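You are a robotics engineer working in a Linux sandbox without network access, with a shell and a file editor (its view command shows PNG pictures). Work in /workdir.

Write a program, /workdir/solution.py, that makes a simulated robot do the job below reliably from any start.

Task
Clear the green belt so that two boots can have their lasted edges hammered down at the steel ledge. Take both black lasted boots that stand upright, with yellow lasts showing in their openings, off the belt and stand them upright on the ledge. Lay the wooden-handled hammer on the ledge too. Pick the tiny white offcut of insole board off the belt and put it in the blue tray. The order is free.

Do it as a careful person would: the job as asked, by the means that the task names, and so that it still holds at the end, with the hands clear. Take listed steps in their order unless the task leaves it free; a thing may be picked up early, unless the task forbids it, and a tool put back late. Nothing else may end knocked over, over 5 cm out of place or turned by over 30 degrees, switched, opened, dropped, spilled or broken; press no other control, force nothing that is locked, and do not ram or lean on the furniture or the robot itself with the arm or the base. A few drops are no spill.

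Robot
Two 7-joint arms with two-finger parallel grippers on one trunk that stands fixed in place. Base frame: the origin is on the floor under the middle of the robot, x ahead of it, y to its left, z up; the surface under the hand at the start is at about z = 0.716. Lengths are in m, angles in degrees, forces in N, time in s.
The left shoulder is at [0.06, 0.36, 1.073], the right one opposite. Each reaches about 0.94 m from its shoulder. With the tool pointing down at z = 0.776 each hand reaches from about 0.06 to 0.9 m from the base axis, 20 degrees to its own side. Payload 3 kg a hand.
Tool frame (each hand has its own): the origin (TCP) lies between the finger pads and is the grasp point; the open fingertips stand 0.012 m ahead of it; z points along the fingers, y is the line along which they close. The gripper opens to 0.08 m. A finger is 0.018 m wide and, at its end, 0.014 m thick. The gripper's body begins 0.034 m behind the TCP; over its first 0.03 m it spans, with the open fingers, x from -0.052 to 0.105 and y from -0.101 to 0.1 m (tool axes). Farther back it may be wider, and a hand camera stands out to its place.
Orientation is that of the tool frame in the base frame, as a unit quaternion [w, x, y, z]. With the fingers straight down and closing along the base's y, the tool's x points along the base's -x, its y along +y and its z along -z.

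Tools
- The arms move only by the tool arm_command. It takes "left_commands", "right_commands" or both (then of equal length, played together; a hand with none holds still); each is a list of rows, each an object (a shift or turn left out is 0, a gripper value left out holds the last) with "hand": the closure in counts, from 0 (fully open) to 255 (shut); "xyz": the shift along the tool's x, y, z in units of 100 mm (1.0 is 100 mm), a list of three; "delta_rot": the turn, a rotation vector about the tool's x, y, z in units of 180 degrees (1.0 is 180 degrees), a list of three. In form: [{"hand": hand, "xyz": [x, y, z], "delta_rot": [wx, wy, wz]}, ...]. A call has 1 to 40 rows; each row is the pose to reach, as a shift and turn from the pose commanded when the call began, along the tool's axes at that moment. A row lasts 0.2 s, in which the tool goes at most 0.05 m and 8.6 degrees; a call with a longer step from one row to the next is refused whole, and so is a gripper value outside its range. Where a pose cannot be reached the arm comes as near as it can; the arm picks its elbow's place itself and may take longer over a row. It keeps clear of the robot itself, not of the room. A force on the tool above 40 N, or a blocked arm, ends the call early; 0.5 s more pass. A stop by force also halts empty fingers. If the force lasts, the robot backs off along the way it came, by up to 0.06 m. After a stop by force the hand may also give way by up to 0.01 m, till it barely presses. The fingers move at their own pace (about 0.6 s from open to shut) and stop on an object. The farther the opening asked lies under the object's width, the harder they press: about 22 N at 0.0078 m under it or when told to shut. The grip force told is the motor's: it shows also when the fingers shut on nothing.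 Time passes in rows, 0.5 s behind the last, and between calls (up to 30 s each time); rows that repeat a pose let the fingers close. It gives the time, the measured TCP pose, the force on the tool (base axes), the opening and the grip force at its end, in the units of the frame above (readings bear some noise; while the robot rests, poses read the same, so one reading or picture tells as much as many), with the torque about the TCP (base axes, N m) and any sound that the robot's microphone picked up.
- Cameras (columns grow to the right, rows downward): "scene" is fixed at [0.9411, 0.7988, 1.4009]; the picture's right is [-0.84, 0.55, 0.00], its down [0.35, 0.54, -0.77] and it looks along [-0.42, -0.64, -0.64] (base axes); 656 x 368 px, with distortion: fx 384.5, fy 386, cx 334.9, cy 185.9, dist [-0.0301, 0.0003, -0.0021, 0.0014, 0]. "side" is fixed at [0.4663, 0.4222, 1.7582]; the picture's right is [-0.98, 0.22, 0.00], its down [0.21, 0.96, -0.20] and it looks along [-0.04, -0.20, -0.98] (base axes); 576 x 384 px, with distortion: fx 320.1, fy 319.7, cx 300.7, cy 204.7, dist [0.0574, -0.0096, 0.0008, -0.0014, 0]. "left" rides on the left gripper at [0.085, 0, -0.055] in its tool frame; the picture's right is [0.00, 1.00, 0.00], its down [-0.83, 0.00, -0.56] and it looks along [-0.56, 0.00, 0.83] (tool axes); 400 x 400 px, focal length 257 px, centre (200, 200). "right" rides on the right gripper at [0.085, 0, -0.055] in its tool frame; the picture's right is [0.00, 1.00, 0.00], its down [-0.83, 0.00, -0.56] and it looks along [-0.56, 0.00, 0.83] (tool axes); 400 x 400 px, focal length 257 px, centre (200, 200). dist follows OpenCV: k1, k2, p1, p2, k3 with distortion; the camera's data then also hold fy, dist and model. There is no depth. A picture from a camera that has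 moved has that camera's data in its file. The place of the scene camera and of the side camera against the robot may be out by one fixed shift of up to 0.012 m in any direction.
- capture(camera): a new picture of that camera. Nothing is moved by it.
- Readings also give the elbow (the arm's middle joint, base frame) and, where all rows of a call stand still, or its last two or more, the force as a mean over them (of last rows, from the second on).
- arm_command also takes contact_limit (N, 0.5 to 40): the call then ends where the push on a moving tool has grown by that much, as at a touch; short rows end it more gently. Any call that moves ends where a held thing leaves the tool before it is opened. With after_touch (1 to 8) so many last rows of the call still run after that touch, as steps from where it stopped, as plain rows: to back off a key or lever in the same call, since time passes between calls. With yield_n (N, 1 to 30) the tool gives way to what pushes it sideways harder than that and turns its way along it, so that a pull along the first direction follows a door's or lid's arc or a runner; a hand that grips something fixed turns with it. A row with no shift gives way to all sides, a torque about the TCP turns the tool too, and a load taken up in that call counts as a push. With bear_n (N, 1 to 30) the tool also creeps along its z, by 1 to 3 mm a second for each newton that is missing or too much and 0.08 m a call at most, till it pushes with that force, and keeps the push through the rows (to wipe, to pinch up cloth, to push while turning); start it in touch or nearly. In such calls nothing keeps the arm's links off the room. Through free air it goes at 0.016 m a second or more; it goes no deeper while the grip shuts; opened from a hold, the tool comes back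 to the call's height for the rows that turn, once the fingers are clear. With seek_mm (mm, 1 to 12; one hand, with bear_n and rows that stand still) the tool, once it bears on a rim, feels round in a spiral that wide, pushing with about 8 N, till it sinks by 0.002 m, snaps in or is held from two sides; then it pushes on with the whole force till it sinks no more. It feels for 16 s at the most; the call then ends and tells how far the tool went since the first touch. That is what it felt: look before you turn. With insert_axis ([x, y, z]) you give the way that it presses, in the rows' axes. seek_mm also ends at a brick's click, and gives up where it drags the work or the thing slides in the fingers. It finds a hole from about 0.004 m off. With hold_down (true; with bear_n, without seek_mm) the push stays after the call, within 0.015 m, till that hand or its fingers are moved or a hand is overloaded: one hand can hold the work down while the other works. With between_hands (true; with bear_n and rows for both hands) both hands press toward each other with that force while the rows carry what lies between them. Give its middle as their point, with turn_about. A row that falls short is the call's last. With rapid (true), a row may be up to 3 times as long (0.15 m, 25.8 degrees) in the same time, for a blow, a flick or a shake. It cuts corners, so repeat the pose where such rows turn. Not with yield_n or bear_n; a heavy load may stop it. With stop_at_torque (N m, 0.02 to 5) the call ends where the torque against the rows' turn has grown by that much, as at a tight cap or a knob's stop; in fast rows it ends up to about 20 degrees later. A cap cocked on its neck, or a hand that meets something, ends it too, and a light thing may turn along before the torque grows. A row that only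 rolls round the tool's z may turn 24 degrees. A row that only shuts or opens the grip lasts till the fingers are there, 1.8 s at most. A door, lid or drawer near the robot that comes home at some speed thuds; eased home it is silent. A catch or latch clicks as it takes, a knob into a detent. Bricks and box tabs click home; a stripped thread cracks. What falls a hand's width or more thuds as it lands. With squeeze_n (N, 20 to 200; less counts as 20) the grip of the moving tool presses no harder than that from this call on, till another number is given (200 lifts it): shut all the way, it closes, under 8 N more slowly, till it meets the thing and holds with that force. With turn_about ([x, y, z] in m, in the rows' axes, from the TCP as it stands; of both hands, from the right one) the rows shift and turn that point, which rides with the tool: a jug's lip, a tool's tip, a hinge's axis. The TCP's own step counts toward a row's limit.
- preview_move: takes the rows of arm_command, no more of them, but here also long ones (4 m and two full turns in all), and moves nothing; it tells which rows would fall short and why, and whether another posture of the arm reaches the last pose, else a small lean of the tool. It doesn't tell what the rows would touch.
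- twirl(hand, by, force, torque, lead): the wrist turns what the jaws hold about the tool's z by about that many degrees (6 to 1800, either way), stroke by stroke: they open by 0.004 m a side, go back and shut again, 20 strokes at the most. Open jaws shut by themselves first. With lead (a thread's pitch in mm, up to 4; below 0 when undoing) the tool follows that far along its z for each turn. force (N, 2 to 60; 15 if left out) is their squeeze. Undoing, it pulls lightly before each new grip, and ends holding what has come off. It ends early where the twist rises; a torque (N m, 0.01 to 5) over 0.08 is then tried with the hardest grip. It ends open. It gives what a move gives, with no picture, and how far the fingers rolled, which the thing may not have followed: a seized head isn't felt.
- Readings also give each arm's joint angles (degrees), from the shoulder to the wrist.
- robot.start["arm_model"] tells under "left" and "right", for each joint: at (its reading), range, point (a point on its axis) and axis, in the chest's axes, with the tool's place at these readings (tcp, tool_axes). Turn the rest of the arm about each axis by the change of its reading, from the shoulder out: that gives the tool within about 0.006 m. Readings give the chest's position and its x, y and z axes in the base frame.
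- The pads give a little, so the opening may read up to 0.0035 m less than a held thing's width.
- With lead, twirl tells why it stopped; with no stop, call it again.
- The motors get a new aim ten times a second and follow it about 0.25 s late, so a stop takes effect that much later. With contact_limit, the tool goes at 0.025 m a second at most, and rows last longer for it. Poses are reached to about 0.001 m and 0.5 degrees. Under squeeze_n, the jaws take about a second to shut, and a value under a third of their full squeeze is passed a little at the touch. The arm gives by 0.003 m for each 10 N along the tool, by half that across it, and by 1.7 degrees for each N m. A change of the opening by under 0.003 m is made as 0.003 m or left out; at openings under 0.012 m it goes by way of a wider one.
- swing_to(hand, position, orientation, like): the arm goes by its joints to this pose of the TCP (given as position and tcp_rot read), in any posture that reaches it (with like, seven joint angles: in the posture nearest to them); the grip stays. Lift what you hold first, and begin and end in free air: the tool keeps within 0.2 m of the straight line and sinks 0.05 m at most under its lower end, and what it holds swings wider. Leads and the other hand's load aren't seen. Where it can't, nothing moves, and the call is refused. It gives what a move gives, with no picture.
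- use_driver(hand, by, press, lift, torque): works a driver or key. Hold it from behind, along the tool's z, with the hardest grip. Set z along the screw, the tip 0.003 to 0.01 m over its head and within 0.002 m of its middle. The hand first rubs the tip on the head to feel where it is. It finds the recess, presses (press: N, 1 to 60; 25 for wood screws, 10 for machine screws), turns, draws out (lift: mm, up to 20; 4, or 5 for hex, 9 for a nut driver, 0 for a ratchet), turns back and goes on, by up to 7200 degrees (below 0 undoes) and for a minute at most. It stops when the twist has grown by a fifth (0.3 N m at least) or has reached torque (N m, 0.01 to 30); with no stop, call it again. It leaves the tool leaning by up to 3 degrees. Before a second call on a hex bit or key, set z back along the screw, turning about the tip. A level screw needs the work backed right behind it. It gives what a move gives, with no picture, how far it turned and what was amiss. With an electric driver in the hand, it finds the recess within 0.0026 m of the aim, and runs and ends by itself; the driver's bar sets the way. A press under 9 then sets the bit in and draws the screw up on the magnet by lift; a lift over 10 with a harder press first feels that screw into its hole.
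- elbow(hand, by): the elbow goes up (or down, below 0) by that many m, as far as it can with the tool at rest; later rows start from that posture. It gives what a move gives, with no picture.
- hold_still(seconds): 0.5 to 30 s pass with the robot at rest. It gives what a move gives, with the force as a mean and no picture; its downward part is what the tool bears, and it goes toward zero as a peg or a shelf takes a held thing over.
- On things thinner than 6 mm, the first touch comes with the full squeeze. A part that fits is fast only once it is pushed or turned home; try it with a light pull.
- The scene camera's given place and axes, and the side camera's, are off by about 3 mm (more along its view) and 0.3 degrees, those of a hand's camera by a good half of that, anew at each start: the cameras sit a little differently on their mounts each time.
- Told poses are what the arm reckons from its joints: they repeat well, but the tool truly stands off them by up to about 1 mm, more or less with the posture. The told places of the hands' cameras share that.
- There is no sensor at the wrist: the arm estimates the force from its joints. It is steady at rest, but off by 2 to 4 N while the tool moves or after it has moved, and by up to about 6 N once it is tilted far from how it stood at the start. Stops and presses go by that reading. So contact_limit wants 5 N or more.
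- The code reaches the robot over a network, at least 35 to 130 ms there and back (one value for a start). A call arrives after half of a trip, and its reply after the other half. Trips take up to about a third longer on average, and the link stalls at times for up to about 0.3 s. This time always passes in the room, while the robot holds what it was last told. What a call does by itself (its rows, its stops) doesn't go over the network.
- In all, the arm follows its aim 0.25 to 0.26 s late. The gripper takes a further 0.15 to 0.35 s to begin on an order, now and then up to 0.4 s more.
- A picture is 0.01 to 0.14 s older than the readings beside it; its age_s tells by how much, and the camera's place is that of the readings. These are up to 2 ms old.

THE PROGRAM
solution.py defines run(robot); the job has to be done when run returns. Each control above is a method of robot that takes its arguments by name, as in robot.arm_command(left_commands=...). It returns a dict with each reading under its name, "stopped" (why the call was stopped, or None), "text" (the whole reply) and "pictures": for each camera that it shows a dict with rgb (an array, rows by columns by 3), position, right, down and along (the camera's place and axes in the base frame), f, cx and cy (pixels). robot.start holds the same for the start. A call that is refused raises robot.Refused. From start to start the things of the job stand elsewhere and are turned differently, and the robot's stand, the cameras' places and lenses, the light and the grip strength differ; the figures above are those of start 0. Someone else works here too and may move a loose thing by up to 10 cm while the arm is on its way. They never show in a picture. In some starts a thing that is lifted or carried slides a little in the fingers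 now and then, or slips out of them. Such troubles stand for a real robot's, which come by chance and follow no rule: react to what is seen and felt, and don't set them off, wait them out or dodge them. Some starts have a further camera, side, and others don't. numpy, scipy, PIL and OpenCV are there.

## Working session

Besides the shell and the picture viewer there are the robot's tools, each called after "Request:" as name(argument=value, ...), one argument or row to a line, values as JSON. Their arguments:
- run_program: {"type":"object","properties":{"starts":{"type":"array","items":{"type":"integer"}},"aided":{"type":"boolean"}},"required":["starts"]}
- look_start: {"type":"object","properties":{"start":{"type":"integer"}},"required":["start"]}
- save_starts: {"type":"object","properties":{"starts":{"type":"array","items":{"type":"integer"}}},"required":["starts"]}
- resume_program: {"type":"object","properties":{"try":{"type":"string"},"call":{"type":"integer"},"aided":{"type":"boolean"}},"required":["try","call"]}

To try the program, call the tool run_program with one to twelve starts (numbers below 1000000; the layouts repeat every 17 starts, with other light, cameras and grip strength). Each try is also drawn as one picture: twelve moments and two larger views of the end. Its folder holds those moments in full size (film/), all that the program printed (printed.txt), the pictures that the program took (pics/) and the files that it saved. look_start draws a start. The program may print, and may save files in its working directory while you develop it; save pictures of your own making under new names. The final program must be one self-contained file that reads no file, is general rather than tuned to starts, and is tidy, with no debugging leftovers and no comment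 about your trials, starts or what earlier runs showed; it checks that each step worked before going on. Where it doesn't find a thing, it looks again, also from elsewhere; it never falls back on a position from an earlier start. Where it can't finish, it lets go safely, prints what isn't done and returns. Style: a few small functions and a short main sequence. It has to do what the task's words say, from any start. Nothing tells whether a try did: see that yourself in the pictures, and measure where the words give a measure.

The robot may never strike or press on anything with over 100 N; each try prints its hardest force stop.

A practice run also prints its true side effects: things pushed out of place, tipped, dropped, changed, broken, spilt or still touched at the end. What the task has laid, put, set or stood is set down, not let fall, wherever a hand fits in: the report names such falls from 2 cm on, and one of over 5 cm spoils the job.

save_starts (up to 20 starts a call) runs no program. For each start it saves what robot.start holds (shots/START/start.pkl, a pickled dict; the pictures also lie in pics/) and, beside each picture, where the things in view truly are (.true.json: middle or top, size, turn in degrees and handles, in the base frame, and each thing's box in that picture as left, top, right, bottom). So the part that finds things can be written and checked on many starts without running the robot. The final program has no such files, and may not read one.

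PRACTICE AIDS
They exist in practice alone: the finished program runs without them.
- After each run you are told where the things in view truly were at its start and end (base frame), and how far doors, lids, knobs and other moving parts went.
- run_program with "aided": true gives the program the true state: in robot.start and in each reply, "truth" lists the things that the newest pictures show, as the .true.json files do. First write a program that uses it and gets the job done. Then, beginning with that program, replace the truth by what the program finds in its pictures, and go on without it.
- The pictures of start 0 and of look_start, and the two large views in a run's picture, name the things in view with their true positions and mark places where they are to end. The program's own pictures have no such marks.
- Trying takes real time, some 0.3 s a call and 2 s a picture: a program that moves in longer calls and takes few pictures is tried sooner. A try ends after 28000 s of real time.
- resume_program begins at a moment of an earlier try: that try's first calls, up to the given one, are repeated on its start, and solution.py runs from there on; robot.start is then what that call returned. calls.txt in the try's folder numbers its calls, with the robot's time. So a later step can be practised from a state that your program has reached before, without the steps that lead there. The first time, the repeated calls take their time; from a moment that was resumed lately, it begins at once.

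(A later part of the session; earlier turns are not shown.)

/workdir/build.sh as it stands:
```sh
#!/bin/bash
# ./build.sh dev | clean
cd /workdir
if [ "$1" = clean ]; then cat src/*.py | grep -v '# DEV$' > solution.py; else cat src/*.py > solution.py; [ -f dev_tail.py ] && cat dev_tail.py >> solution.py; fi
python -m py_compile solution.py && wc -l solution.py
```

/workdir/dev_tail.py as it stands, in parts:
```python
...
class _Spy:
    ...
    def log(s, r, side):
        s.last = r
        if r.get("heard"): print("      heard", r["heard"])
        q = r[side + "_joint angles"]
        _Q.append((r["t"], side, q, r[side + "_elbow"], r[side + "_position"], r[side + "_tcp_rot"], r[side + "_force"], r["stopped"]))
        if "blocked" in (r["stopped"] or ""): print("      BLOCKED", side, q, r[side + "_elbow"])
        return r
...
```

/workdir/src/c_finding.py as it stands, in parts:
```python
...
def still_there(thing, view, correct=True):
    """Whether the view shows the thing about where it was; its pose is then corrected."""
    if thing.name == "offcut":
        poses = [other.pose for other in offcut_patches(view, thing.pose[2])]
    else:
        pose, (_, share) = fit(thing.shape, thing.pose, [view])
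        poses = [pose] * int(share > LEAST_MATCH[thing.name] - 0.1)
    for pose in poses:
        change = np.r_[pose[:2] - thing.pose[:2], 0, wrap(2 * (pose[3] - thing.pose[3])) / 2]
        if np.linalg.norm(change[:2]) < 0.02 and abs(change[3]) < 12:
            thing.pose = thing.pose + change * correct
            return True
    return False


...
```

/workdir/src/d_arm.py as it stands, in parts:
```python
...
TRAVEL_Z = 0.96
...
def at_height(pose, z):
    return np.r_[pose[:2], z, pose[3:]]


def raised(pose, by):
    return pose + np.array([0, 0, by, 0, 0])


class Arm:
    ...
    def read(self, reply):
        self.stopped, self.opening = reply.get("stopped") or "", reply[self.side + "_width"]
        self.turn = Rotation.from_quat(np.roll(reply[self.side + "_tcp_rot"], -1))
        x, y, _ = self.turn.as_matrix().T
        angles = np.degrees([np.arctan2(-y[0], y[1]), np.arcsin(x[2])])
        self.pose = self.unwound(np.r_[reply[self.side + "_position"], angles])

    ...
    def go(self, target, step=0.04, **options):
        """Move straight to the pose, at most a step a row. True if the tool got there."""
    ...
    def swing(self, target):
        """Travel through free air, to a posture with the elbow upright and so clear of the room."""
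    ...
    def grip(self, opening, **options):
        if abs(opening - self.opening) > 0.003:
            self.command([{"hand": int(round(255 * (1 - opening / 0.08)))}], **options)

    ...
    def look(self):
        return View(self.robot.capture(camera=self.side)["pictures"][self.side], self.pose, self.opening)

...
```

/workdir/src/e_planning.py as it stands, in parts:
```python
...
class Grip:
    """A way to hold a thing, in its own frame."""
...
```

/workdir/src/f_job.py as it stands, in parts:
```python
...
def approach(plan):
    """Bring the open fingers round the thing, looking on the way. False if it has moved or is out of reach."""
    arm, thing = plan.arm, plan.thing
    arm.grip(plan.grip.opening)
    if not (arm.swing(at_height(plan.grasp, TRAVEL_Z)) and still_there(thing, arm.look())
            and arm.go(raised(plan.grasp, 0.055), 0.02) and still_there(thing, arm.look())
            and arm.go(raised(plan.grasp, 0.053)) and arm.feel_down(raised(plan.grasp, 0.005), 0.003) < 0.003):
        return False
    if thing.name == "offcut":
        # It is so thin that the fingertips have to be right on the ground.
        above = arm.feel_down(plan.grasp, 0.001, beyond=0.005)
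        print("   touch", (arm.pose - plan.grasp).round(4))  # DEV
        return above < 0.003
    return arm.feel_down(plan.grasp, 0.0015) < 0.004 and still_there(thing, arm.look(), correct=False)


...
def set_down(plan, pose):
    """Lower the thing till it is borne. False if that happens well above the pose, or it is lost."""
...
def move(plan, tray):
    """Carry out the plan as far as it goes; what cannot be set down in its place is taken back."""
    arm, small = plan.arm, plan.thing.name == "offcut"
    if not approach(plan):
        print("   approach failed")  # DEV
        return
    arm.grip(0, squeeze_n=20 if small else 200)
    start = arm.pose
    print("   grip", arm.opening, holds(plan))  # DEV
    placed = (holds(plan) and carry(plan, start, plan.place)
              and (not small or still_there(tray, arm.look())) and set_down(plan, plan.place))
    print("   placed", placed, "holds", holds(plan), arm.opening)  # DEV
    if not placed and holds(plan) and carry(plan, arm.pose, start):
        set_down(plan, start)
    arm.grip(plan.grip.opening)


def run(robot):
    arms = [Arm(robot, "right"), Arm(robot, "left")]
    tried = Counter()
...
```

```bash
cd /workdir && python - <<'E'
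p='src/c_finding.py'; s=open(p).read()
s=s.replace('''    """Whether the view shows the thing about where it was; its pose is then corrected."""''','''    """Whether the view shows the thing about where it was; if asked, its pose is then corrected."""''')
s=s.replace("np.linalg.norm(change[:2]) < 0.02 and","np.linalg.norm(change[:2]) < (0.02 if correct else 0.03) and")
open(p,'w').write(s)
p='src/f_job.py'; s=open(p).read()
s=s.replace('''    arm.grip(plan.grip.opening)
    if not (arm.swing(at_height(plan.grasp, TRAVEL_Z)) and still_there(thing, arm.look())
            and arm.go(raised(plan.grasp, 0.055), 0.02) and still_there(thing, arm.look())
''','''    arm.grip(plan.grip.opening)
    # From close by, the hammer's head mirrors the belt and seems shifted.
    if not (arm.swing(at_height(plan.grasp, TRAVEL_Z)) and still_there(thing, arm.look())
            and arm.go(raised(plan.grasp, 0.055), 0.02) and still_there(thing, arm.look(), thing.name != "hammer")
''')
s=s.replace('''        set_down(plan, start)
    arm.grip(plan.grip.opening)
''','''        set_down(plan, start)
    if small:
        # The fingertips leave the ground before they open, so as not to drag the tray.
        arm.go(raised(arm.pose, 0.0015))
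    arm.grip(plan.grip.opening)
''')
open(p,'w').write(s)
E
./build.sh dev
```

```text
832 solution.py
```

Request:
run_program(
  starts=[40,41,42,43,44,45],
  aided=true,
)

```text
start 40: the program ran to its end; ended at 240 s after 137 calls; force stops 0; side effects: none; picture: runs/016_start40/film.png
truly, at the start (base frame, m): insole offcut middle [0.619, 0.09, 0.717], turned -118.0 degrees; scrap tray middle [0.371, 0.203, 0.739], turned 101.0 degrees; shoe hammer middle [0.719, -0.008, 0.729], turned 85.0 degrees; steel ledge top [0.407, 0.15, 0.72], turned 0.0 degrees; lasted boot middle [0.704, 0.235, 0.779], turned -45.0 degrees; lasted boot middle [0.598, 0.477, 0.779], turned 54.0 degrees; lasting pincers middle [0.354, -0.086, 0.728], turned -97.0 degrees; green pincer handle middle [0.33, -0.076, 0.728], turned to 12.9 degrees (shut 0.0, open 32.0); outer heel margin of the first open boot middle [0.346, -0.33, 0.79], turned to 72.0 degrees (shut 0.0, open 125.0); half-lasted boot middle [0.43, -0.381, 0.755], turned -89.0 degrees; flask cap middle [0.252, 0.522, 0.636], turned 0.0 degrees; outer ball margin of the first open boot middle [0.347, -0.403, 0.799], turned to 72.0 degrees (shut 0.0, open 125.0); line lamp switch middle [0.117, 0.536, 1.2], turned to 12.0 degrees (shut -12.0, open 12.0)
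truly, at the end (base frame, m): insole offcut middle [0.368, 0.203, 0.727], turned -120.0 degrees; scrap tray middle [0.372, 0.203, 0.739], turned 101.0 degrees; shoe hammer middle [0.432, -0.008, 0.733], turned 90.0 degrees; steel ledge top [0.407, 0.15, 0.72], turned 0.0 degrees; lasted boot middle [0.42, 0.476, 0.783], turned 61.0 degrees; lasted boot middle [0.41, 0.659, 0.783], turned 61.0 degrees; outer ball margin of the first open boot middle [0.347, -0.403, 0.799], turned to 72.0 degrees (shut 0.0, open 125.0); outer heel margin of the first open boot middle [0.346, -0.33, 0.79], turned to 72.0 degrees (shut 0.0, open 125.0); half-lasted boot middle [0.43, -0.381, 0.755], turned -89.0 degrees
truly, parts that move: green pincer handle turns from 0 (shut) to 32 (open) degrees: 12.9 at the start, 12.9 to 12.9 on the way, 12.9 at the end; outer heel margin of the first open boot turns from 0 (shut) to 125 (open) degrees: 72 at the start, 72 to 72 on the way, 72 at the end; outer ball margin of the first open boot turns from 0 (shut) to 125 (open) degrees: 72 at the start, 72 to 72 on the way, 72 at the end; line lamp switch turns from -12 (shut) to 12 (open) degrees: 12 at the start, 12 to 12 on the way, 12 at the end; inner heel margin of the first open boot turns from 0 (shut) to 125 (open) degrees: 72 at the start, 72 to 72 on the way, 72 at the end
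      ~ boot [0.704, 0.235, 0.779] -45.0 0
      ~ boot [0.598, 0.477, 0.779] 54.0 0
['Done.'] t 239.8 elbow y max 0.442 j4 max 164.3

start 41: the program ran to its end; ended at 276 s after 156 calls; force stops 0; side effects: none; picture: runs/016_start41/film.png
truly, at the start (base frame, m): insole offcut middle [0.525, 0.138, 0.717], turned -78.0 degrees; scrap tray middle [0.373, 0.217, 0.737], turned 141.0 degrees; shoe hammer middle [0.73, 0.015, 0.729], turned -171.0 degrees; steel ledge top [0.357, 0.2, 0.72], turned 0.0 degrees; lasted boot middle [0.664, 0.361, 0.779], turned 10.0 degrees; lasted boot middle [0.594, 0.548, 0.779], turned 134.0 degrees; lasting pincers middle [0.304, -0.036, 0.728], turned -97.0 degrees; line lamp switch middle [0.067, 0.586, 1.2], turned to 12.0 degrees (shut -12.0, open 12.0); green pincer handle middle [0.28, -0.026, 0.728], turned to 12.9 degrees (shut 0.0, open 32.0); outer heel margin of the first open boot middle [0.296, -0.28, 0.79], turned to 72.0 degrees (shut 0.0, open 125.0); half-lasted boot middle [0.38, -0.331, 0.755], turned -89.0 degrees
truly, at the end (base frame, m): insole offcut middle [0.374, 0.213, 0.725], turned -80.0 degrees; scrap tray middle [0.373, 0.217, 0.737], turned 141.0 degrees; shoe hammer middle [0.402, -0.076, 0.733], turned -100.0 degrees; steel ledge top [0.357, 0.2, 0.72], turned 0.0 degrees; lasted boot middle [0.358, 0.516, 0.783], turned 130.0 degrees; lasted boot middle [0.392, 0.697, 0.783], turned 100.0 degrees; outer ball margin of the first open boot middle [0.297, -0.353, 0.799], turned to 72.0 degrees (shut 0.0, open 125.0); half-lasted boot middle [0.38, -0.331, 0.755], turned -89.0 degrees; outer heel margin of the first open boot middle [0.296, -0.28, 0.79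], turned to 72.0 degrees (shut 0.0, open 125.0); line lamp switch middle [0.067, 0.586, 1.2], turned to 12.0 degrees (shut -12.0, open 12.0)
truly, parts that move: line lamp switch turns from -12 (shut) to 12 (open) degrees: 12 at the start, 12 to 12 on the way, 12 at the end; green pincer handle turns from 0 (shut) to 32 (open) degrees: 12.9 at the start, 12.9 to 12.9 on the way, 12.9 at the end; outer heel margin of the first open boot turns from 0 (shut) to 125 (open) degrees: 72 at the start, 72 to 72 on the way, 72 at the end; outer ball margin of the first open boot turns from 0 (shut) to 125 (open) degrees: 72 at the start, 72 to 72 on the way, 72 at the end
      ~ boot [0.664, 0.361, 0.779] 10.0 0
      ~ boot [0.594, 0.548, 0.779] 134.0 0
['Done.'] t 275.7 elbow y max 0.4769 j4 max 163.6

start 42: the program ran to its end; ended at 247 s after 141 calls; force stops 0; side effects: none; picture: runs/016_start42/film.png
truly, at the start (base frame, m): insole offcut middle [0.788, 0.034, 0.717], turned -44.0 degrees; scrap tray middle [0.399, 0.255, 0.739], turned -170.0 degrees; shoe hammer middle [0.626, -0.054, 0.729], turned 54.0 degrees; steel ledge top [0.407, 0.15, 0.72], turned 0.0 degrees; lasted boot middle [0.63, 0.18, 0.779], turned 23.0 degrees; lasted boot middle [0.628, 0.466, 0.779], turned 81.0 degrees; lasting pincers middle [0.354, -0.086, 0.728], turned -97.0 degrees; green pincer handle middle [0.33, -0.076, 0.728], turned to 12.9 degrees (shut 0.0, open 32.0); line lamp switch middle [0.117, 0.536, 1.2], turned to 12.0 degrees (shut -12.0, open 12.0); outer heel margin of the first open boot middle [0.346, -0.33, 0.79], turned to 72.0 degrees (shut 0.0, open 125.0); half-lasted boot middle [0.43, -0.381, 0.755], turned -89.0 degrees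; flask cap middle [0.252, 0.522, 0.636], turned 0.0 degrees
truly, at the end (base frame, m): insole offcut middle [0.395, 0.255, 0.727], turned -20.0 degrees; scrap tray middle [0.4, 0.255, 0.739], turned -170.0 degrees; shoe hammer middle [0.431, -0.011, 0.733], turned 90.0 degrees; steel ledge top [0.407, 0.15, 0.72], turned 0.0 degrees; lasted boot middle [0.428, 0.488, 0.783], turned 70.0 degrees; lasted boot middle [0.413, 0.671, 0.783], turned 60.0 degrees; outer ball margin of the first open boot middle [0.347, -0.403, 0.799], turned to 72.0 degrees (shut 0.0, open 125.0); outer heel margin of the first open boot middle [0.346, -0.33, 0.79], turned to 72.0 degrees (shut 0.0, open 125.0); half-lasted boot middle [0.43, -0.381, 0.755], turned -89.0 degrees
truly, parts that move: green pincer handle turns from 0 (shut) to 32 (open) degrees: 12.9 at the start, 12.9 to 12.9 on the way, 12.9 at the end; line lamp switch turns from -12 (shut) to 12 (open) degrees: 12 at the start, 12 to 12 on the way, 12 at the end; outer heel margin of the first open boot turns from 0 (shut) to 125 (open) degrees: 72 at the start, 72 to 72 on the way, 72 at the end; outer ball margin of the first open boot turns from 0 (shut) to 125 (open) degrees: 72 at the start, 72 to 72 on the way, 72 at the end; inner heel margin of the first open boot turns from 0 (shut) to 125 (open) degrees: 72 at the start, 72 to 72 on the way, 72 at the end
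      ~ boot [0.63, 0.18, 0.779] 23.0 0
      ~ boot [0.628, 0.466, 0.779] 81.0 0
['Done.'] t 247.1 elbow y max 0.4468 j4 max 163.1

start 43: the program ran to its end; ended at 239 s after 136 calls; force stops 0; side effects: none; picture: runs/016_start43/film.png
truly, at the start (base frame, m): insole offcut middle [0.584, -0.103, 0.717], turned -112.0 degrees; scrap tray middle [0.324, 0.179, 0.739], turned 18.0 degrees; shoe hammer middle [0.842, -0.01, 0.729], turned 174.0 degrees; steel ledge top [0.357, 0.15, 0.72], turned 0.0 degrees; lasted boot middle [0.576, 0.246, 0.779], turned -19.0 degrees; lasted boot middle [0.615, 0.395, 0.779], turned -9.0 degrees; lasting pincers middle [0.304, -0.086, 0.728], turned -97.0 degrees; green pincer handle middle [0.28, -0.076, 0.728], turned to 12.9 degrees (shut 0.0, open 32.0); outer heel margin of the first open boot middle [0.296, -0.33, 0.79], turned to 72.0 degrees (shut 0.0, open 125.0); flask cap middle [0.202, 0.522, 0.636], turned 0.0 degrees; half-lasted boot middle [0.38, -0.381, 0.755], turned -89.0 degrees; line lamp switch middle [0.067, 0.536, 1.2], turned to 12.0 degrees (shut -12.0, open 12.0)
truly, at the end (base frame, m): insole offcut middle [0.323, 0.176, 0.727], turned -120.0 degrees; scrap tray middle [0.324, 0.179, 0.739], turned 18.0 degrees; shoe hammer middle [0.392, -0.005, 0.733], turned 100.0 degrees; steel ledge top [0.357, 0.15, 0.72], turned 0.0 degrees; lasted boot middle [0.399, 0.407, 0.783], turned -91.0 degrees; lasted boot middle [0.378, 0.667, 0.783], turned 71.0 degrees; outer ball margin of the first open boot middle [0.297, -0.403, 0.799], turned to 72.0 degrees (shut 0.0, open 125.0); half-lasted boot middle [0.38, -0.381, 0.755], turned -89.0 degrees; outer heel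 margin of the first open boot middle [0.296, -0.33, 0.79], turned to 72.0 degrees (shut 0.0, open 125.0); line lamp switch middle [0.067, 0.536, 1.2], turned to 12.0 degrees (shut -12.0, open 12.0)
truly, parts that move: green pincer handle turns from 0 (shut) to 32 (open) degrees: 12.9 at the start, 12.9 to 12.9 on the way, 12.9 at the end; outer heel margin of the first open boot turns from 0 (shut) to 125 (open) degrees: 72 at the start, 72 to 72 on the way, 72 at the end; line lamp switch turns from -12 (shut) to 12 (open) degrees: 12 at the start, 12 to 12 on the way, 12 at the end; outer ball margin of the first open boot turns from 0 (shut) to 125 (open) degrees: 72 at the start, 72 to 72 on the way, 72 at the end
      ~ boot [0.576, 0.246, 0.779] -19.0 0
      ~ boot [0.615, 0.395, 0.779] -9.0 0
['Done.'] t 239.4 elbow y max 0.437 j4 max 165.6

start 44: the program ran to its end; ended at 320 s after 184 calls; force stops 0; side effects: none; picture: runs/016_start44/film.png
truly, at the start (base frame, m): insole offcut middle [0.727, 0.137, 0.717], turned 40.0 degrees; scrap tray middle [0.354, 0.214, 0.739], turned -89.0 degrees; shoe hammer middle [0.617, -0.115, 0.729], turned 46.0 degrees; steel ledge top [0.407, 0.15, 0.72], turned 0.0 degrees; lasted boot middle [0.61, 0.202, 0.779], turned 76.0 degrees; lasted boot middle [0.634, 0.459, 0.779], turned 154.0 degrees; lasting pincers middle [0.354, -0.086, 0.728], turned -97.0 degrees; green pincer handle middle [0.33, -0.076, 0.728], turned to 12.9 degrees (shut 0.0, open 32.0); outer heel margin of the first open boot middle [0.346, -0.33, 0.79], turned to 72.0 degrees (shut 0.0, open 125.0); half-lasted boot middle [0.43, -0.381, 0.755], turned -89.0 degrees; flask cap middle [0.252, 0.522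, 0.636], turned 0.0 degrees; outer ball margin of the first open boot middle [0.347, -0.403, 0.799], turned to 72.0 degrees (shut 0.0, open 125.0)
truly, at the end (base frame, m): insole offcut middle [0.354, 0.209, 0.727], turned 20.0 degrees; scrap tray middle [0.354, 0.214, 0.739], turned -89.0 degrees; shoe hammer middle [0.431, 0.004, 0.733], turned 100.0 degrees; steel ledge top [0.407, 0.15, 0.72], turned 0.0 degrees; lasted boot middle [0.376, 0.46, 0.783], turned -89.0 degrees; lasted boot middle [0.416, 0.651, 0.783], turned 120.0 degrees; outer ball margin of the first open boot middle [0.347, -0.403, 0.799], turned to 72.0 degrees (shut 0.0, open 125.0); outer heel margin of the first open boot middle [0.346, -0.33, 0.79], turned to 72.0 degrees (shut 0.0, open 125.0); half-lasted boot middle [0.43, -0.381, 0.755], turned -89.0 degrees
truly, parts that move: green pincer handle turns from 0 (shut) to 32 (open) degrees: 12.9 at the start, 12.9 to 12.9 on the way, 12.9 at the end; outer heel margin of the first open boot turns from 0 (shut) to 125 (open) degrees: 72 at the start, 72 to 72 on the way, 72 at the end; outer ball margin of the first open boot turns from 0 (shut) to 125 (open) degrees: 72 at the start, 72 to 72 on the way, 72 at the end; inner heel margin of the first open boot turns from 0 (shut) to 125 (open) degrees: 72 at the start, 72 to 72 on the way, 72 at the end
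      ~ boot [0.61, 0.202, 0.779] 76.0 0
      ~ boot [0.634, 0.459, 0.779] 154.0 0
['Done.'] t 319.9 elbow y max 0.453 j4 max 164.0

start 45: the program ran to its end; ended at 234 s after 137 calls; force stops 0; side effects: none; picture: runs/016_start45/film.png
truly, at the start (base frame, m): insole offcut middle [0.676, -0.063, 0.717], turned -86.0 degrees; scrap tray middle [0.365, 0.109, 0.737], turned 90.0 degrees; shoe hammer middle [0.797, 0.085, 0.729], turned -174.0 degrees; steel ledge top [0.357, 0.15, 0.72], turned 0.0 degrees; lasted boot middle [0.717, 0.302, 0.779], turned 4.0 degrees; lasted boot middle [0.561, 0.535, 0.779], turned 36.0 degrees; lasting pincers middle [0.304, -0.086, 0.728], turned -97.0 degrees; green pincer handle middle [0.28, -0.076, 0.728], turned to 12.9 degrees (shut 0.0, open 32.0); line lamp switch middle [0.067, 0.536, 1.2], turned to 12.0 degrees (shut -12.0, open 12.0); outer heel margin of the first open boot middle [0.296, -0.33, 0.79], turned to 72.0 degrees (shut 0.0, open 125.0); half-lasted boot middle [0.38, -0.381, 0.755], turned -89.0 degrees; inner heel margin of the first open boot middle [0.291, -0.335, 0.73], turned to 72.0 degrees (shut 0.0, open 125.0)
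truly, at the end (base frame, m): insole offcut middle [0.367, 0.109, 0.725], turned -80.0 degrees; scrap tray middle [0.365, 0.109, 0.737], turned 90.0 degrees; shoe hammer middle [0.394, -0.132, 0.733], turned -100.0 degrees; steel ledge top [0.357, 0.15, 0.72], turned 0.0 degrees; lasted boot middle [0.4, 0.414, 0.783], turned 91.0 degrees; lasted boot middle [0.376, 0.656, 0.783], turned 71.0 degrees; outer ball margin of the first open boot middle [0.297, -0.403, 0.799], turned to 72.0 degrees (shut 0.0, open 125.0); half-lasted boot middle [0.38, -0.381, 0.755], turned -89.0 degrees; outer heel margin of the first open boot middle [0.296, -0.33, 0.79], turned to 72.0 degrees (shut 0.0, open 125.0); inner heel margin of the first open boot middle [0.291, -0.335, 0.73], turned to 72.0 degrees (shut 0.0, open 125.0); line lamp switch middle [0.067, 0.536, 1.2], turned to 12.0 degrees (shut -12.0, open 12.0)
truly, parts that move: green pincer handle turns from 0 (shut) to 32 (open) degrees: 12.9 at the start, 12.9 to 12.9 on the way, 12.9 at the end; line lamp switch turns from -12 (shut) to 12 (open) degrees: 12 at the start, 12 to 12 on the way, 12 at the end; outer heel margin of the first open boot turns from 0 (shut) to 125 (open) degrees: 72 at the start, 72 to 72 on the way, 72 at the end; inner heel margin of the first open boot turns from 0 (shut) to 125 (open) degrees: 72 at the start, 72 to 72 on the way, 72 at the end; outer ball margin of the first open boot turns from 0 (shut) to 125 (open) degrees: 72 at the start, 72 to 72 on the way, 72 at the end
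      ~ boot [0.717, 0.302, 0.779] 4.0 0
      ~ boot [0.561, 0.535, 0.779] 36.0 0
['Done.'] t 233.8 elbow y max 0.443 j4 max 167.0
```

```bash
cd /workdir && cat > pr.sh <<'E'
#!/bin/bash
for d in "$@"; do echo "=== $d"; grep -v -e SCENE -e '^   grip .* True' -e 'placed True' $d/log.txt | sed 's/Grip(along=//; s/tip_height=//; s/held_width=([^)]*), //; s/opening=//; s/cost=//; s/grasp \[[^]]*\] via \[[^ ]* *[^ ]* *[^ ]* */via z[/; s/the commanded.*//; s/  */ /g' | cut -c1-200; done
E
./pr.sh runs/016_*
```

```text
=== runs/016_start40
PLAN 3.8 ('boot', 'left', -0.022, 0.08, turn=0, 0.08, 0, pitch=0)) [ 0.594 0.475 0.716 52.98 ] via z[0.85 52.98 0. ] place [ 0.397 0.637 0.812 60. 0. ]
 set [-0.0001 0.0002 0.0005 0.0013 -0.1985]
 ~ boot [0.41, 0.659, 0.783] 61.0 0
PLAN 4.9 ('boot', 'left', -0.022, 0.08, turn=0, 0.08, 0, pitch=0)) [ 0.703 0.238 0.716 -46.29 ] via z[0.85 -46.29 0. ] place [ 0.405 0.453 0.812 60. 0. ]
 set [ 0.0005 0.0001 0.0005 -0.0978 -0.0572]
 ~ boot [0.42, 0.476, 0.783] 61.0 0
PLAN 2.1 ('hammer', 'left', 0.052, 0.0035, turn=180, 0.05, 0, pitch=0)) [ 0.731 -0.009 0.716 84.667] via z[0.766 -95.333 0. ] place [ 0.44 0.044 0.735 -90. 0. ]
 set [ 0.0001 -0. 0.0005 -0.0009 0.4052]
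 ~ shoe hammer [0.432, -0.008, 0.733] 90.0 3
PLAN 2.7 ('offcut', 'right', 0, 0, turn=0, 0.032, 0.0, pitch=0)) [ 0.621 0.09 0.716 61.443] via z[0.781 61.443 0. ] place [ 0.371 0.204 0.737 60. 0. ]
 touch [ 0.0003 0.0001 0.0008 0.077 -0.4326]
 ~ insole offcut [0.369, 0.203, 0.77] -119.0 1
 set [-0.0002 0.0002 0.0006 -0.2539 0.1713]
 ~ insole offcut [0.368, 0.203, 0.727] -120.0 1
Done.
=== runs/016_start41
PLAN 4.7 ('boot', 'left', -0.022, 0.08, turn=180, 0.08, 0, pitch=0)) [ 0.593 0.547 0.716 133.65 ] via z[0.85 -46.35 0. ] place [ 0.396 0.674 0.812 -80. 0. ]
 ~ boot [0.677, 0.586, 0.779] 142.0 0
 approach failed
PLAN 4.8 ('boot', 'left', -0.022, 0.08, turn=180, 0.08, 0, pitch=0)) [ 0.676 0.585 0.716 141.84 ] via z[0.85 -38.16 0. ] place [ 0.396 0.674 0.812 -80. 0. ]
 set [-0.0002 -0.0004 -0.0004 0.2273 0.0735]
 ~ boot [0.392, 0.697, 0.783] 100.0 0
PLAN 7.9 ('boot', 'left', -0.022, 0.08, turn=180, 0.08, 0, pitch=10)) [ 0.666 0.36 0.716 368.22 ] via z[0.851 -50. 10. ] place [ 0.374 0.495 0.813 -50. 10. ]
 set [ 0.0008 -0.0003 -0.0009 0.0863 0.2599]
 ~ boot [0.358, 0.516, 0.783] 130.0 0
PLAN 4.1 ('hammer', 'left', 0.052, 0.0035, turn=0, 0.05, 0, pitch=0)) [ 0.731 0.023 0.716 -171.637] via z[0.766 -135.818 0. ] place [ 0.383 -0.131 0.735 -100. 0. ]
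 set [ 0.0005 0.0002 0.0003 -0.1395 -0.0143]
 ~ shoe hammer [0.402, -0.076, 0.733] -100.0 3
PLAN 3.0 ('offcut', 'right', 0, 0, turn=0, 0.032, 0.0, pitch=0)) [ 0.526 0.137 0.716 101.884] via z[0.781 101.884 0. ] place [ 0.374 0.214 0.737 100. 0. ]
 touch [-0.0001 0.0003 0.0006 0.032 -0.0892]
 ~ insole offcut [0.374, 0.213, 0.77] -80.0 0
 set [ 0.0001 0.0002 -0.001 -0.4324 -0.1614]
 ~ insole offcut [0.374, 0.213, 0.725] -80.0 0
Done.
=== runs/016_start42
PLAN 3.8 ('boot', 'left', -0.022, 0.08, turn=0, 0.08, 0, pitch=0)) [ 0.624 0.467 0.716 80.49 ] via z[0.85 80.49 0. ] place [ 0.397 0.645 0.812 60. 0. ]
 set [-0.0003 0.0002 0.0005 0.0015 0.0573]
 ~ boot [0.413, 0.671, 0.783] 60.0 0
PLAN 4.7 ('boot', 'left', -0.022, 0.08, turn=0, 0.08, 0, pitch=0)) [ 0.626 0.18 0.716 21.54 ] via z[0.85 21.54 0. ] place [ 0.416 0.459 0.812 70. 0. ]
 set [ 0. -0.0003 0.0017 0.0498 -0.1596]
 ~ boot [0.428, 0.488, 0.783] 70.0 0
PLAN 2.1 ('hammer', 'left', 0.052, 0.0035, turn=180, 0.05, 0, pitch=0)) [ 0.634 -0.057 0.716 53.785] via z[0.766 -126.215 0. ] place [ 0.44 0.044 0.735 -90. 0. ]
 set [ 0.0001 0.0002 0.0001 -0.1625 0.3244]
 ~ shoe hammer [0.431, -0.011, 0.733] 90.0 3
PLAN 4.8 ('offcut', 'left', 0, 0, turn=180, 0.032, 0.0, pitch=-10)) [ 0.785 0.032 0.716 136.295] via z[0.782 -20. 0. ] place [ 0.397 0.254 0.737 -20. 0. ]
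 touch [-0.0001 0.0004 -0.0004 0.2545 0.008 ]
 ~ insole offcut [0.394, 0.255, 0.77] -20.0 10
 set [ 0.0005 0.0003 0.0033 0.1899 -0.1129]
 ~ insole offcut [0.395, 0.255, 0.727] -20.0 1
Done.
=== runs/016_start43
PLAN 5.0 ('boot', 'left', -0.022, 0.08, turn=0, 0.08, 0, pitch=0)) [ 0.613 0.396 0.716 -9.06 ] via z[0.858 -9.06 0. ] place [ 0.368 0.643 0.812 70. 0. ]
 set [-0.0001 0.0001 0.0005 0.0495 -0.1877]
 ~ boot [0.378, 0.667, 0.783] 71.0 0
PLAN 5.5 ('boot', 'left', -0.022, 0.08, turn=0, 0.08, 0, pitch=0)) [ 0.575 0.246 0.716 340.5 ] via z[0.85 -19.5 0. ] place [ 0.4 0.438 0.812 -90. 0. ]
 set [ 0.0004 0.0007 0.001 0.0001 -0.081 ]
 ~ boot [0.399, 0.407, 0.783] -91.0 0
PLAN 5.7 ('hammer', 'right', 0.052, 0.0035, turn=0, 0.05, 0, pitch=18)) [ 0.848 -0.004 0.716 173.724] via z[0.768 136.862 18. ] place [ 0.391 0.051 0.738 100. 18. ]
 set [-0.0001 0.0002 -0.0013 -0.2309 -0.0307]
 ~ shoe hammer [0.392, -0.005, 0.733] 100.0 3
PLAN 3.0 ('offcut', 'right', 0, 0, turn=0, 0.032, 0.0, pitch=0)) [ 0.587 -0.104 0.716 67.616] via z[0.781 67.616 0. ] place [ 0.323 0.178 0.737 60. 0. ]
 touch [-0.0001 0.0003 0.0011 0.0819 -0.1279]
 ~ insole offcut [0.323, 0.176, 0.768] -120.0 1
 set [ 0.0004 0.0007 0.0008 0.4141 -0.3134]
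 ~ insole offcut [0.323, 0.176, 0.727] -120.0 1
Done.
=== runs/016_start44
PLAN 4.1 ('boot', 'left', -0.022, 0.08, turn=180, 0.08, 0, pitch=0)) [ 0.635 0.455 0.716 153.09 ] via z[0.85 -26.91 0. ] place [ 0.427 0.629 0.812 -60. 0. ]
 ~ boot [0.674, 0.42, 0.779] 152.0 0
 approach failed
 ~ boot [0.701, 0.393, 0.779] 150.0 0
PLAN 4.2 ('boot', 'left', -0.022, 0.08, turn=180, 0.08, 0, pitch=0)) [ 0.704 0.389 0.716 148.26 ] via z[0.85 -31.74 0. ] place [ 0.427 0.629 0.812 -60. 0. ]
 set [ 0.0001 0.0007 -0.0003 -0.0014 0.0992]
 ~ boot [0.416, 0.651, 0.783] 120.0 0
PLAN 4.9 ('boot', 'left', -0.022, 0.08, turn=180, 0.08, 0, pitch=10)) [ 0.611 0.199 0.716 75.06 ] via z[0.851 -104.94 10. ] place [ 0.411 0.453 0.813 -60. 10. ]
 .. short left [ 0.478 0.357 0.85 -75.883 9.426] [ 0.411 0.453 0.851 -60. 10. ] stopped in row 15 (left hand): the held thing left the tool; 
 placed False holds False 0.0003
 ~ boot [0.5, 0.338, 0.783] 104.0 0
PLAN 6.1 ('boot', 'left', -0.022, 0.08, turn=180, 0.08, 0, pitch=10)) [ 0.502 0.333 0.72 102.69 ] via z[0.851 -77.31 10. ] place [ 0.376 0.486 0.813 90. 10. ]
 set [-0.0004 -0.001 0.0004 0.0073 0.3081]
 ~ boot [0.376, 0.46, 0.783] -89.0 0
PLAN 2.8 ('hammer', 'right', 0.052, 0.0035, turn=0, 0.05, 0, pitch=0)) [ 0.629 -0.122 0.716 46.362] via z[0.766 46.362 0. ] place [ 0.431 0.059 0.735 100. 0. ]
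 set [-0.0002 0.0007 -0.0002 -0.1831 -0.1753]
 ~ shoe hammer [0.431, 0.004, 0.733] 100.0 3
PLAN 3.6 ('offcut', 'left', 0, 0, turn=180, 0.032, 0.0, pitch=10)) [ 0.729 0.133 0.716 -139.097] via z[0.782 40.903 10. ] place [ 0.355 0.21 0.739 20. 10. ]
 touch [-0.0002 0.0001 -0.0004 -0.1242 -0.0057]
 ~ insole offcut [0.354, 0.208, 0.768] 20.0 1
 set [-0.0002 -0.0002 0.0012 -0.1311 -0.0209]
 ~ insole offcut [0.354, 0.209, 0.727] 20.0 1
Done.
=== runs/016_start45
PLAN 4.0 ('boot', 'left', -0.022, 0.08, turn=0, 0.08, 0, pitch=0)) [ 0.557 0.53 0.716 34.92 ] via z[0.85 34.92 0. ] place [ 0.368 0.635 0.812 70. 0. ]
 set [ 0.0002 -0.0005 -0.0004 0.0496 -0.0561]
 ~ boot [0.376, 0.656, 0.783] 71.0 0
PLAN 6.0 ('boot', 'left', -0.022, 0.08, turn=0, 0.08, 0, pitch=0)) [0.719 0.303 0.716 2.7 ] via z[2.7 0. ] place [ 0.4 0.394 0.812 90. 0. ]
 set [-0.0002 -0. 0.0011 0. 0.3242]
 ~ boot [0.4, 0.414, 0.783] 91.0 0
PLAN 5.9 ('hammer', 'left', 0.052, 0.0035, turn=0, 0.05, 0, pitch=0)) [ 0.799 0.093 0.716 -174.617] via z[0.766 -137.309 0. ] place [ 0.375 -0.187 0.735 -100. 0. ]
 set [ 0.0004 0.0005 0. -0.1395 -0.0143]
 ~ shoe hammer [0.394, -0.132, 0.733] -100.0 3
PLAN 2.9 ('offcut', 'right', 0, 0, turn=0, 0.032, 0.0, pitch=0)) [ 0.677 -0.063 0.716 93.893] via z[0.781 96.946 0. ] place [ 0.367 0.109 0.737 100. 0. ]
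 touch [0.0006 0.0003 0.0001 0.1737 0.0837]
 ~ insole offcut [0.366, 0.11, 0.769] -80.0 0
 set [ 0.0001 0. -0.0002 0.1394 0.0735]
 ~ insole offcut [0.367, 0.109, 0.725] -80.0 0
Done.
```

```bash
cd /workdir && python - <<'E'
import glob,json
for d in sorted(glob.glob('shots/*'),key=lambda d:int(d.split('/')[1])):
    T={}
    for f in glob.glob(d+'/pics/*.true.json'):
        j=json.load(open(f)); j=j if isinstance(j,list) else j.get('things',j)
        for t in j: T.setdefault(t['name'],t)
    print(d,T.get('steel ledge',{}).get('top'),T.get('line lamp switch',{}).get('centre'),T.get('line lamp switch',{}).get('size'),T.get('mobile phone',{}).get('centre'))
E
```

```text
shots/0 [0.407, 0.15, 0.72] [0.117, 0.536, 1.2] None None
shots/1 [0.357, 0.15, 0.72] None None None
shots/2 [0.357, 0.15, 0.72] None None None
shots/3 [0.357, 0.15, 0.72] None None None
shots/4 [0.407, 0.15, 0.72] [0.117, 0.536, 1.2] None None
shots/5 [0.357, 0.15, 0.72] None None None
shots/6 [0.407, 0.15, 0.72] [0.117, 0.536, 1.2] None [0.41, 0.83, 0.724]
shots/7 [0.357, 0.2, 0.72] None None None
shots/8 [0.407, 0.15, 0.72] None None None
shots/9 [0.357, 0.15, 0.72] None None None
shots/10 [0.407, 0.15, 0.72] [0.117, 0.536, 1.2] None None
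shots/11 [0.357, 0.15, 0.72] [0.067, 0.536, 1.2] None None
shots/12 [0.357, 0.15, 0.72] [0.067, 0.536, 1.2] None None
shots/13 [0.357, 0.15, 0.72] None None None
shots/14 [0.357, 0.2, 0.72] None None [0.36, 0.88, 0.724]
shots/15 [0.407, 0.15, 0.72] None None None
shots/16 [0.407, 0.15, 0.72] [0.117, 0.536, 1.2] None None
```

Request:
run_program(
  starts=[46,47,48,49,50],
  aided=true,
)

```text
start 46: the program ran to its end; ended at 241 s after 137 calls; force stops 0; side effects: none; picture: runs/017_start46/film.png
truly, at the start (base frame, m): insole offcut middle [0.608, 0.127, 0.717], turned -32.0 degrees; scrap tray middle [0.307, 0.276, 0.737], turned 0.0 degrees; shoe hammer middle [0.657, 0.008, 0.729], turned -176.0 degrees; steel ledge top [0.357, 0.15, 0.72], turned 0.0 degrees; lasted boot middle [0.555, 0.274, 0.78], turned -143.0 degrees; lasted boot middle [0.568, 0.506, 0.779], turned -57.0 degrees; lasting pincers middle [0.304, -0.086, 0.728], turned -97.0 degrees; green pincer handle middle [0.28, -0.076, 0.728], turned to 12.9 degrees (shut 0.0, open 32.0); line lamp switch middle [0.067, 0.536, 1.2], turned to 12.0 degrees (shut -12.0, open 12.0); flask cap middle [0.202, 0.522, 0.636], turned 0.0 degrees
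truly, at the end (base frame, m): insole offcut middle [0.306, 0.277, 0.725], turned -40.0 degrees; scrap tray middle [0.307, 0.276, 0.737], turned 0.0 degrees; shoe hammer middle [0.368, 0.051, 0.733], turned 120.0 degrees; steel ledge top [0.357, 0.15, 0.72], turned 0.0 degrees; lasted boot middle [0.359, 0.449, 0.783], turned 132.0 degrees; lasted boot middle [0.392, 0.649, 0.783], turned -100.0 degrees; outer ball margin of the first open boot middle [0.297, -0.403, 0.799], turned to 72.0 degrees (shut 0.0, open 125.0); half-lasted boot middle [0.38, -0.381, 0.755], turned -89.0 degrees; outer heel margin of the first open boot middle [0.296, -0.33, 0.79], turned to 72.0 degrees (shut 0.0, open 125.0); line lamp switch middle [0.067, 0.536, 1.2], turned to 12.0 degrees (shut -12.0, open 12.0)
truly, parts that move: green pincer handle turns from 0 (shut) to 32 (open) degrees: 12.9 at the start, 12.9 to 12.9 on the way, 12.9 at the end; line lamp switch turns from -12 (shut) to 12 (open) degrees: 12 at the start, 12 to 12 on the way, 12 at the end; outer heel margin of the first open boot turns from 0 (shut) to 125 (open) degrees: 72 at the start, 72 to 72 on the way, 72 at the end; outer ball margin of the first open boot turns from 0 (shut) to 125 (open) degrees: 72 at the start, 72 to 72 on the way, 72 at the end
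      ~ boot [0.555, 0.274, 0.78] -143.0 1
      ~ boot [0.568, 0.506, 0.779] -57.0 0
['Done.'] t 240.6 elbow y max 0.4721 j4 max 162.9

start 47: the program ran to its end; ended at 293 s after 168 calls; force stops 0; side effects: none; picture: runs/017_start47/film.png
truly, at the start (base frame, m): insole offcut middle [0.748, 0.244, 0.717], turned -152.0 degrees; scrap tray middle [0.305, 0.294, 0.738], turned -86.0 degrees; shoe hammer middle [0.646, -0.059, 0.729], turned 134.0 degrees; steel ledge top [0.357, 0.15, 0.72], turned 0.0 degrees; lasted boot middle [0.56, 0.277, 0.779], turned 109.0 degrees; lasted boot middle [0.604, 0.504, 0.779], turned -22.0 degrees; line lamp switch middle [0.067, 0.536, 1.2], turned to 12.0 degrees (shut -12.0, open 12.0); lasting pincers middle [0.304, -0.086, 0.728], turned -97.0 degrees; green pincer handle middle [0.28, -0.076, 0.728], turned to 12.9 degrees (shut 0.0, open 32.0)
truly, at the end (base frame, m): insole offcut middle [0.317, 0.27, 0.727], turned 160.0 degrees; scrap tray middle [0.305, 0.295, 0.738], turned -86.0 degrees; shoe hammer middle [0.385, 0.02, 0.733], turned 110.0 degrees; steel ledge top [0.357, 0.15, 0.72], turned 0.0 degrees; lasted boot middle [0.37, 0.646, 0.783], turned 120.0 degrees; lasted boot middle [0.348, 0.493, 0.783], turned 130.0 degrees; outer ball margin of the first open boot middle [0.297, -0.403, 0.799], turned to 72.0 degrees (shut 0.0, open 125.0); half-lasted boot middle [0.38, -0.381, 0.755], turned -89.0 degrees; outer heel margin of the first open boot middle [0.296, -0.33, 0.79], turned to 72.0 degrees (shut 0.0, open 125.0)
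truly, parts that move: line lamp switch turns from -12 (shut) to 12 (open) degrees: 12 at the start, 12 to 12 on the way, 12 at the end; green pincer handle turns from 0 (shut) to 32 (open) degrees: 12.9 at the start, 12.9 to 12.9 on the way, 12.9 at the end; outer heel margin of the first open boot turns from 0 (shut) to 125 (open) degrees: 72 at the start, 72 to 72 on the way, 72 at the end; outer ball margin of the first open boot turns from 0 (shut) to 125 (open) degrees: 72 at the start, 72 to 72 on the way, 72 at the end
      ~ boot [0.56, 0.277, 0.779] 109.0 0
      ~ boot [0.604, 0.504, 0.779] -22.0 0
['Done.'] t 293.2 elbow y max 0.433 j4 max 166.0

start 48: the program ran to its end; ended at 249 s after 137 calls; force stops 0; side effects: none; picture: runs/017_start48/film.png
truly, at the start (base frame, m): insole offcut middle [0.58, 0.0, 0.717], turned -32.0 degrees; scrap tray middle [0.338, 0.229, 0.739], turned -44.0 degrees; shoe hammer middle [0.758, 0.12, 0.729], turned -175.0 degrees; steel ledge top [0.357, 0.2, 0.72], turned 0.0 degrees; lasted boot middle [0.554, 0.331, 0.779], turned -88.0 degrees; lasted boot middle [0.543, 0.607, 0.779], turned 123.0 degrees; lasting pincers middle [0.304, -0.036, 0.728], turned -97.0 degrees; green pincer handle middle [0.28, -0.026, 0.728], turned to 12.9 degrees (shut 0.0, open 32.0); flask cap middle [0.202, 0.572, 0.636], turned 0.0 degrees; line lamp switch middle [0.067, 0.586, 1.2], turned to 12.0 degrees (shut -12.0, open 12.0); mobile phone middle [0.36, 0.88, 0.724], turned 100.0 degrees; outer heel margin of the first open boot middle [0.296, -0.28, 0.79], turned to 72.0 degrees (shut 0.0, open 125.0)
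truly, at the end (base frame, m): insole offcut middle [0.338, 0.229, 0.727], turned -40.0 degrees; scrap tray middle [0.338, 0.229, 0.739], turned -44.0 degrees; shoe hammer middle [0.403, -0.079, 0.733], turned -100.0 degrees; steel ledge top [0.357, 0.2, 0.72], turned 0.0 degrees; lasted boot middle [0.4, 0.431, 0.783], turned -89.0 degrees; lasted boot middle [0.391, 0.688, 0.783], turned 89.0 degrees; outer ball margin of the first open boot middle [0.297, -0.353, 0.799], turned to 72.0 degrees (shut 0.0, open 125.0); half-lasted boot middle [0.38, -0.331, 0.755], turned -89.0 degrees; outer heel margin of the first open boot middle [0.296, -0.28, 0.79], turned to 72.0 degrees (shut 0.0, open 125.0); line lamp switch middle [0.067, 0.586, 1.2], turned to 12.0 degrees (shut -12.0, open 12.0)
truly, parts that move: green pincer handle turns from 0 (shut) to 32 (open) degrees: 12.9 at the start, 12.9 to 12.9 on the way, 12.9 at the end; line lamp switch turns from -12 (shut) to 12 (open) degrees: 12 at the start, 12 to 12 on the way, 12 at the end; outer heel margin of the first open boot turns from 0 (shut) to 125 (open) degrees: 72 at the start, 72 to 72 on the way, 72 at the end; outer ball margin of the first open boot turns from 0 (shut) to 125 (open) degrees: 72 at the start, 72 to 72 on the way, 72 at the end
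      ~ boot [0.554, 0.331, 0.779] -88.0 0
      ~ boot [0.543, 0.607, 0.779] 123.0 0
['Done.'] t 248.5 elbow y max 0.4681 j4 max 164.9

start 49: the program ran to its end; ended at 390 s after 220 calls; force stops 0; side effects: none; picture: runs/017_start49/film.png
truly, at the start (base frame, m): insole offcut middle [0.704, 0.134, 0.717], turned -6.0 degrees; scrap tray middle [0.374, 0.278, 0.737], turned -172.0 degrees; shoe hammer middle [0.759, -0.021, 0.729], turned -117.0 degrees; steel ledge top [0.407, 0.15, 0.72], turned 0.0 degrees; lasted boot middle [0.62, 0.207, 0.779], turned 179.0 degrees; lasted boot middle [0.639, 0.425, 0.779], turned 160.0 degrees; lasting pincers middle [0.354, -0.086, 0.728], turned -97.0 degrees; green pincer handle middle [0.33, -0.076, 0.728], turned to 12.9 degrees (shut 0.0, open 32.0); line lamp switch middle [0.117, 0.536, 1.2], turned to 12.0 degrees (shut -12.0, open 12.0); outer heel margin of the first open boot middle [0.346, -0.33, 0.79], turned to 72.0 degrees (shut 0.0, open 125.0); half-lasted boot middle [0.43, -0.381, 0.755], turned -89.0 degrees
truly, at the end (base frame, m): insole offcut middle [0.369, 0.281, 0.725], turned 0.0 degrees; scrap tray middle [0.374, 0.278, 0.737], turned -172.0 degrees; shoe hammer middle [0.409, 0.068, 0.733], turned 120.0 degrees; steel ledge top [0.407, 0.15, 0.72], turned 0.0 degrees; lasted boot middle [0.407, 0.48, 0.783], turned -49.0 degrees; lasted boot middle [0.411, 0.646, 0.783], turned 120.0 degrees; outer ball margin of the first open boot middle [0.347, -0.403, 0.799], turned to 72.0 degrees (shut 0.0, open 125.0); outer heel margin of the first open boot middle [0.346, -0.33, 0.79], turned to 72.0 degrees (shut 0.0, open 125.0); half-lasted boot middle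 [0.43, -0.381, 0.755], turned -89.0 degrees
truly, parts that move: green pincer handle turns from 0 (shut) to 32 (open) degrees: 12.9 at the start, 12.9 to 12.9 on the way, 12.9 at the end; line lamp switch turns from -12 (shut) to 12 (open) degrees: 12 at the start, 12 to 12 on the way, 12 at the end; outer heel margin of the first open boot turns from 0 (shut) to 125 (open) degrees: 72 at the start, 72 to 72 on the way, 72 at the end; outer ball margin of the first open boot turns from 0 (shut) to 125 (open) degrees: 72 at the start, 72 to 72 on the way, 72 at the end; inner heel margin of the first open boot turns from 0 (shut) to 125 (open) degrees: 72 at the start, 72 to 72 on the way, 72 at the end
      ~ boot [0.62, 0.207, 0.779] 179.0 0
      ~ boot [0.639, 0.425, 0.779] 160.0 0
['Done.'] t 390.1 elbow y max 0.454 j4 max 163.2

start 50: the program ran to its end; ended at 264 s after 139 calls; force stops 0; side effects: none; picture: runs/017_start50/film.png
truly, at the start (base frame, m): insole offcut middle [0.687, -0.074, 0.717], turned 94.0 degrees; scrap tray middle [0.437, 0.273, 0.737], turned 15.0 degrees; shoe hammer middle [0.794, 0.092, 0.729], turned -172.0 degrees; steel ledge top [0.407, 0.15, 0.72], turned 0.0 degrees; lasted boot middle [0.678, 0.258, 0.779], turned 12.0 degrees; lasted boot middle [0.645, 0.557, 0.779], turned 103.0 degrees; lasting pincers middle [0.354, -0.086, 0.728], turned -97.0 degrees; green pincer handle middle [0.33, -0.076, 0.728], turned to 12.9 degrees (shut 0.0, open 32.0); outer heel margin of the first open boot middle [0.346, -0.33, 0.79], turned to 72.0 degrees (shut 0.0, open 125.0); half-lasted boot middle [0.43, -0.381, 0.755], turned -89.0 degrees; outer ball margin of the first open boot middle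 [0.347, -0.403, 0.799], turned to 72.0 degrees (shut 0.0, open 125.0)
truly, at the end (base frame, m): insole offcut middle [0.439, 0.277, 0.725], turned 40.0 degrees; scrap tray middle [0.437, 0.273, 0.737], turned 15.0 degrees; shoe hammer middle [0.415, 0.044, 0.733], turned 120.0 degrees; steel ledge top [0.407, 0.15, 0.72], turned 0.0 degrees; lasted boot middle [0.418, 0.475, 0.783], turned 60.0 degrees; lasted boot middle [0.42, 0.668, 0.783], turned 60.0 degrees; outer ball margin of the first open boot middle [0.347, -0.403, 0.799], turned to 72.0 degrees (shut 0.0, open 125.0); outer heel margin of the first open boot middle [0.346, -0.33, 0.79], turned to 72.0 degrees (shut 0.0, open 125.0); half-lasted boot middle [0.43, -0.381, 0.755], turned -89.0 degrees
truly, parts that move: green pincer handle turns from 0 (shut) to 32 (open) degrees: 12.9 at the start, 12.9 to 12.9 on the way, 12.9 at the end; outer heel margin of the first open boot turns from 0 (shut) to 125 (open) degrees: 72 at the start, 72 to 72 on the way, 72 at the end; outer ball margin of the first open boot turns from 0 (shut) to 125 (open) degrees: 72 at the start, 72 to 72 on the way, 72 at the end; inner heel margin of the first open boot turns from 0 (shut) to 125 (open) degrees: 72 at the start, 72 to 72 on the way, 72 at the end
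      ~ boot [0.678, 0.258, 0.779] 12.0 0
      ~ boot [0.645, 0.557, 0.779] 103.0 0
['Done.'] t 264.2 elbow y max 0.468 j4 max 164.3
```

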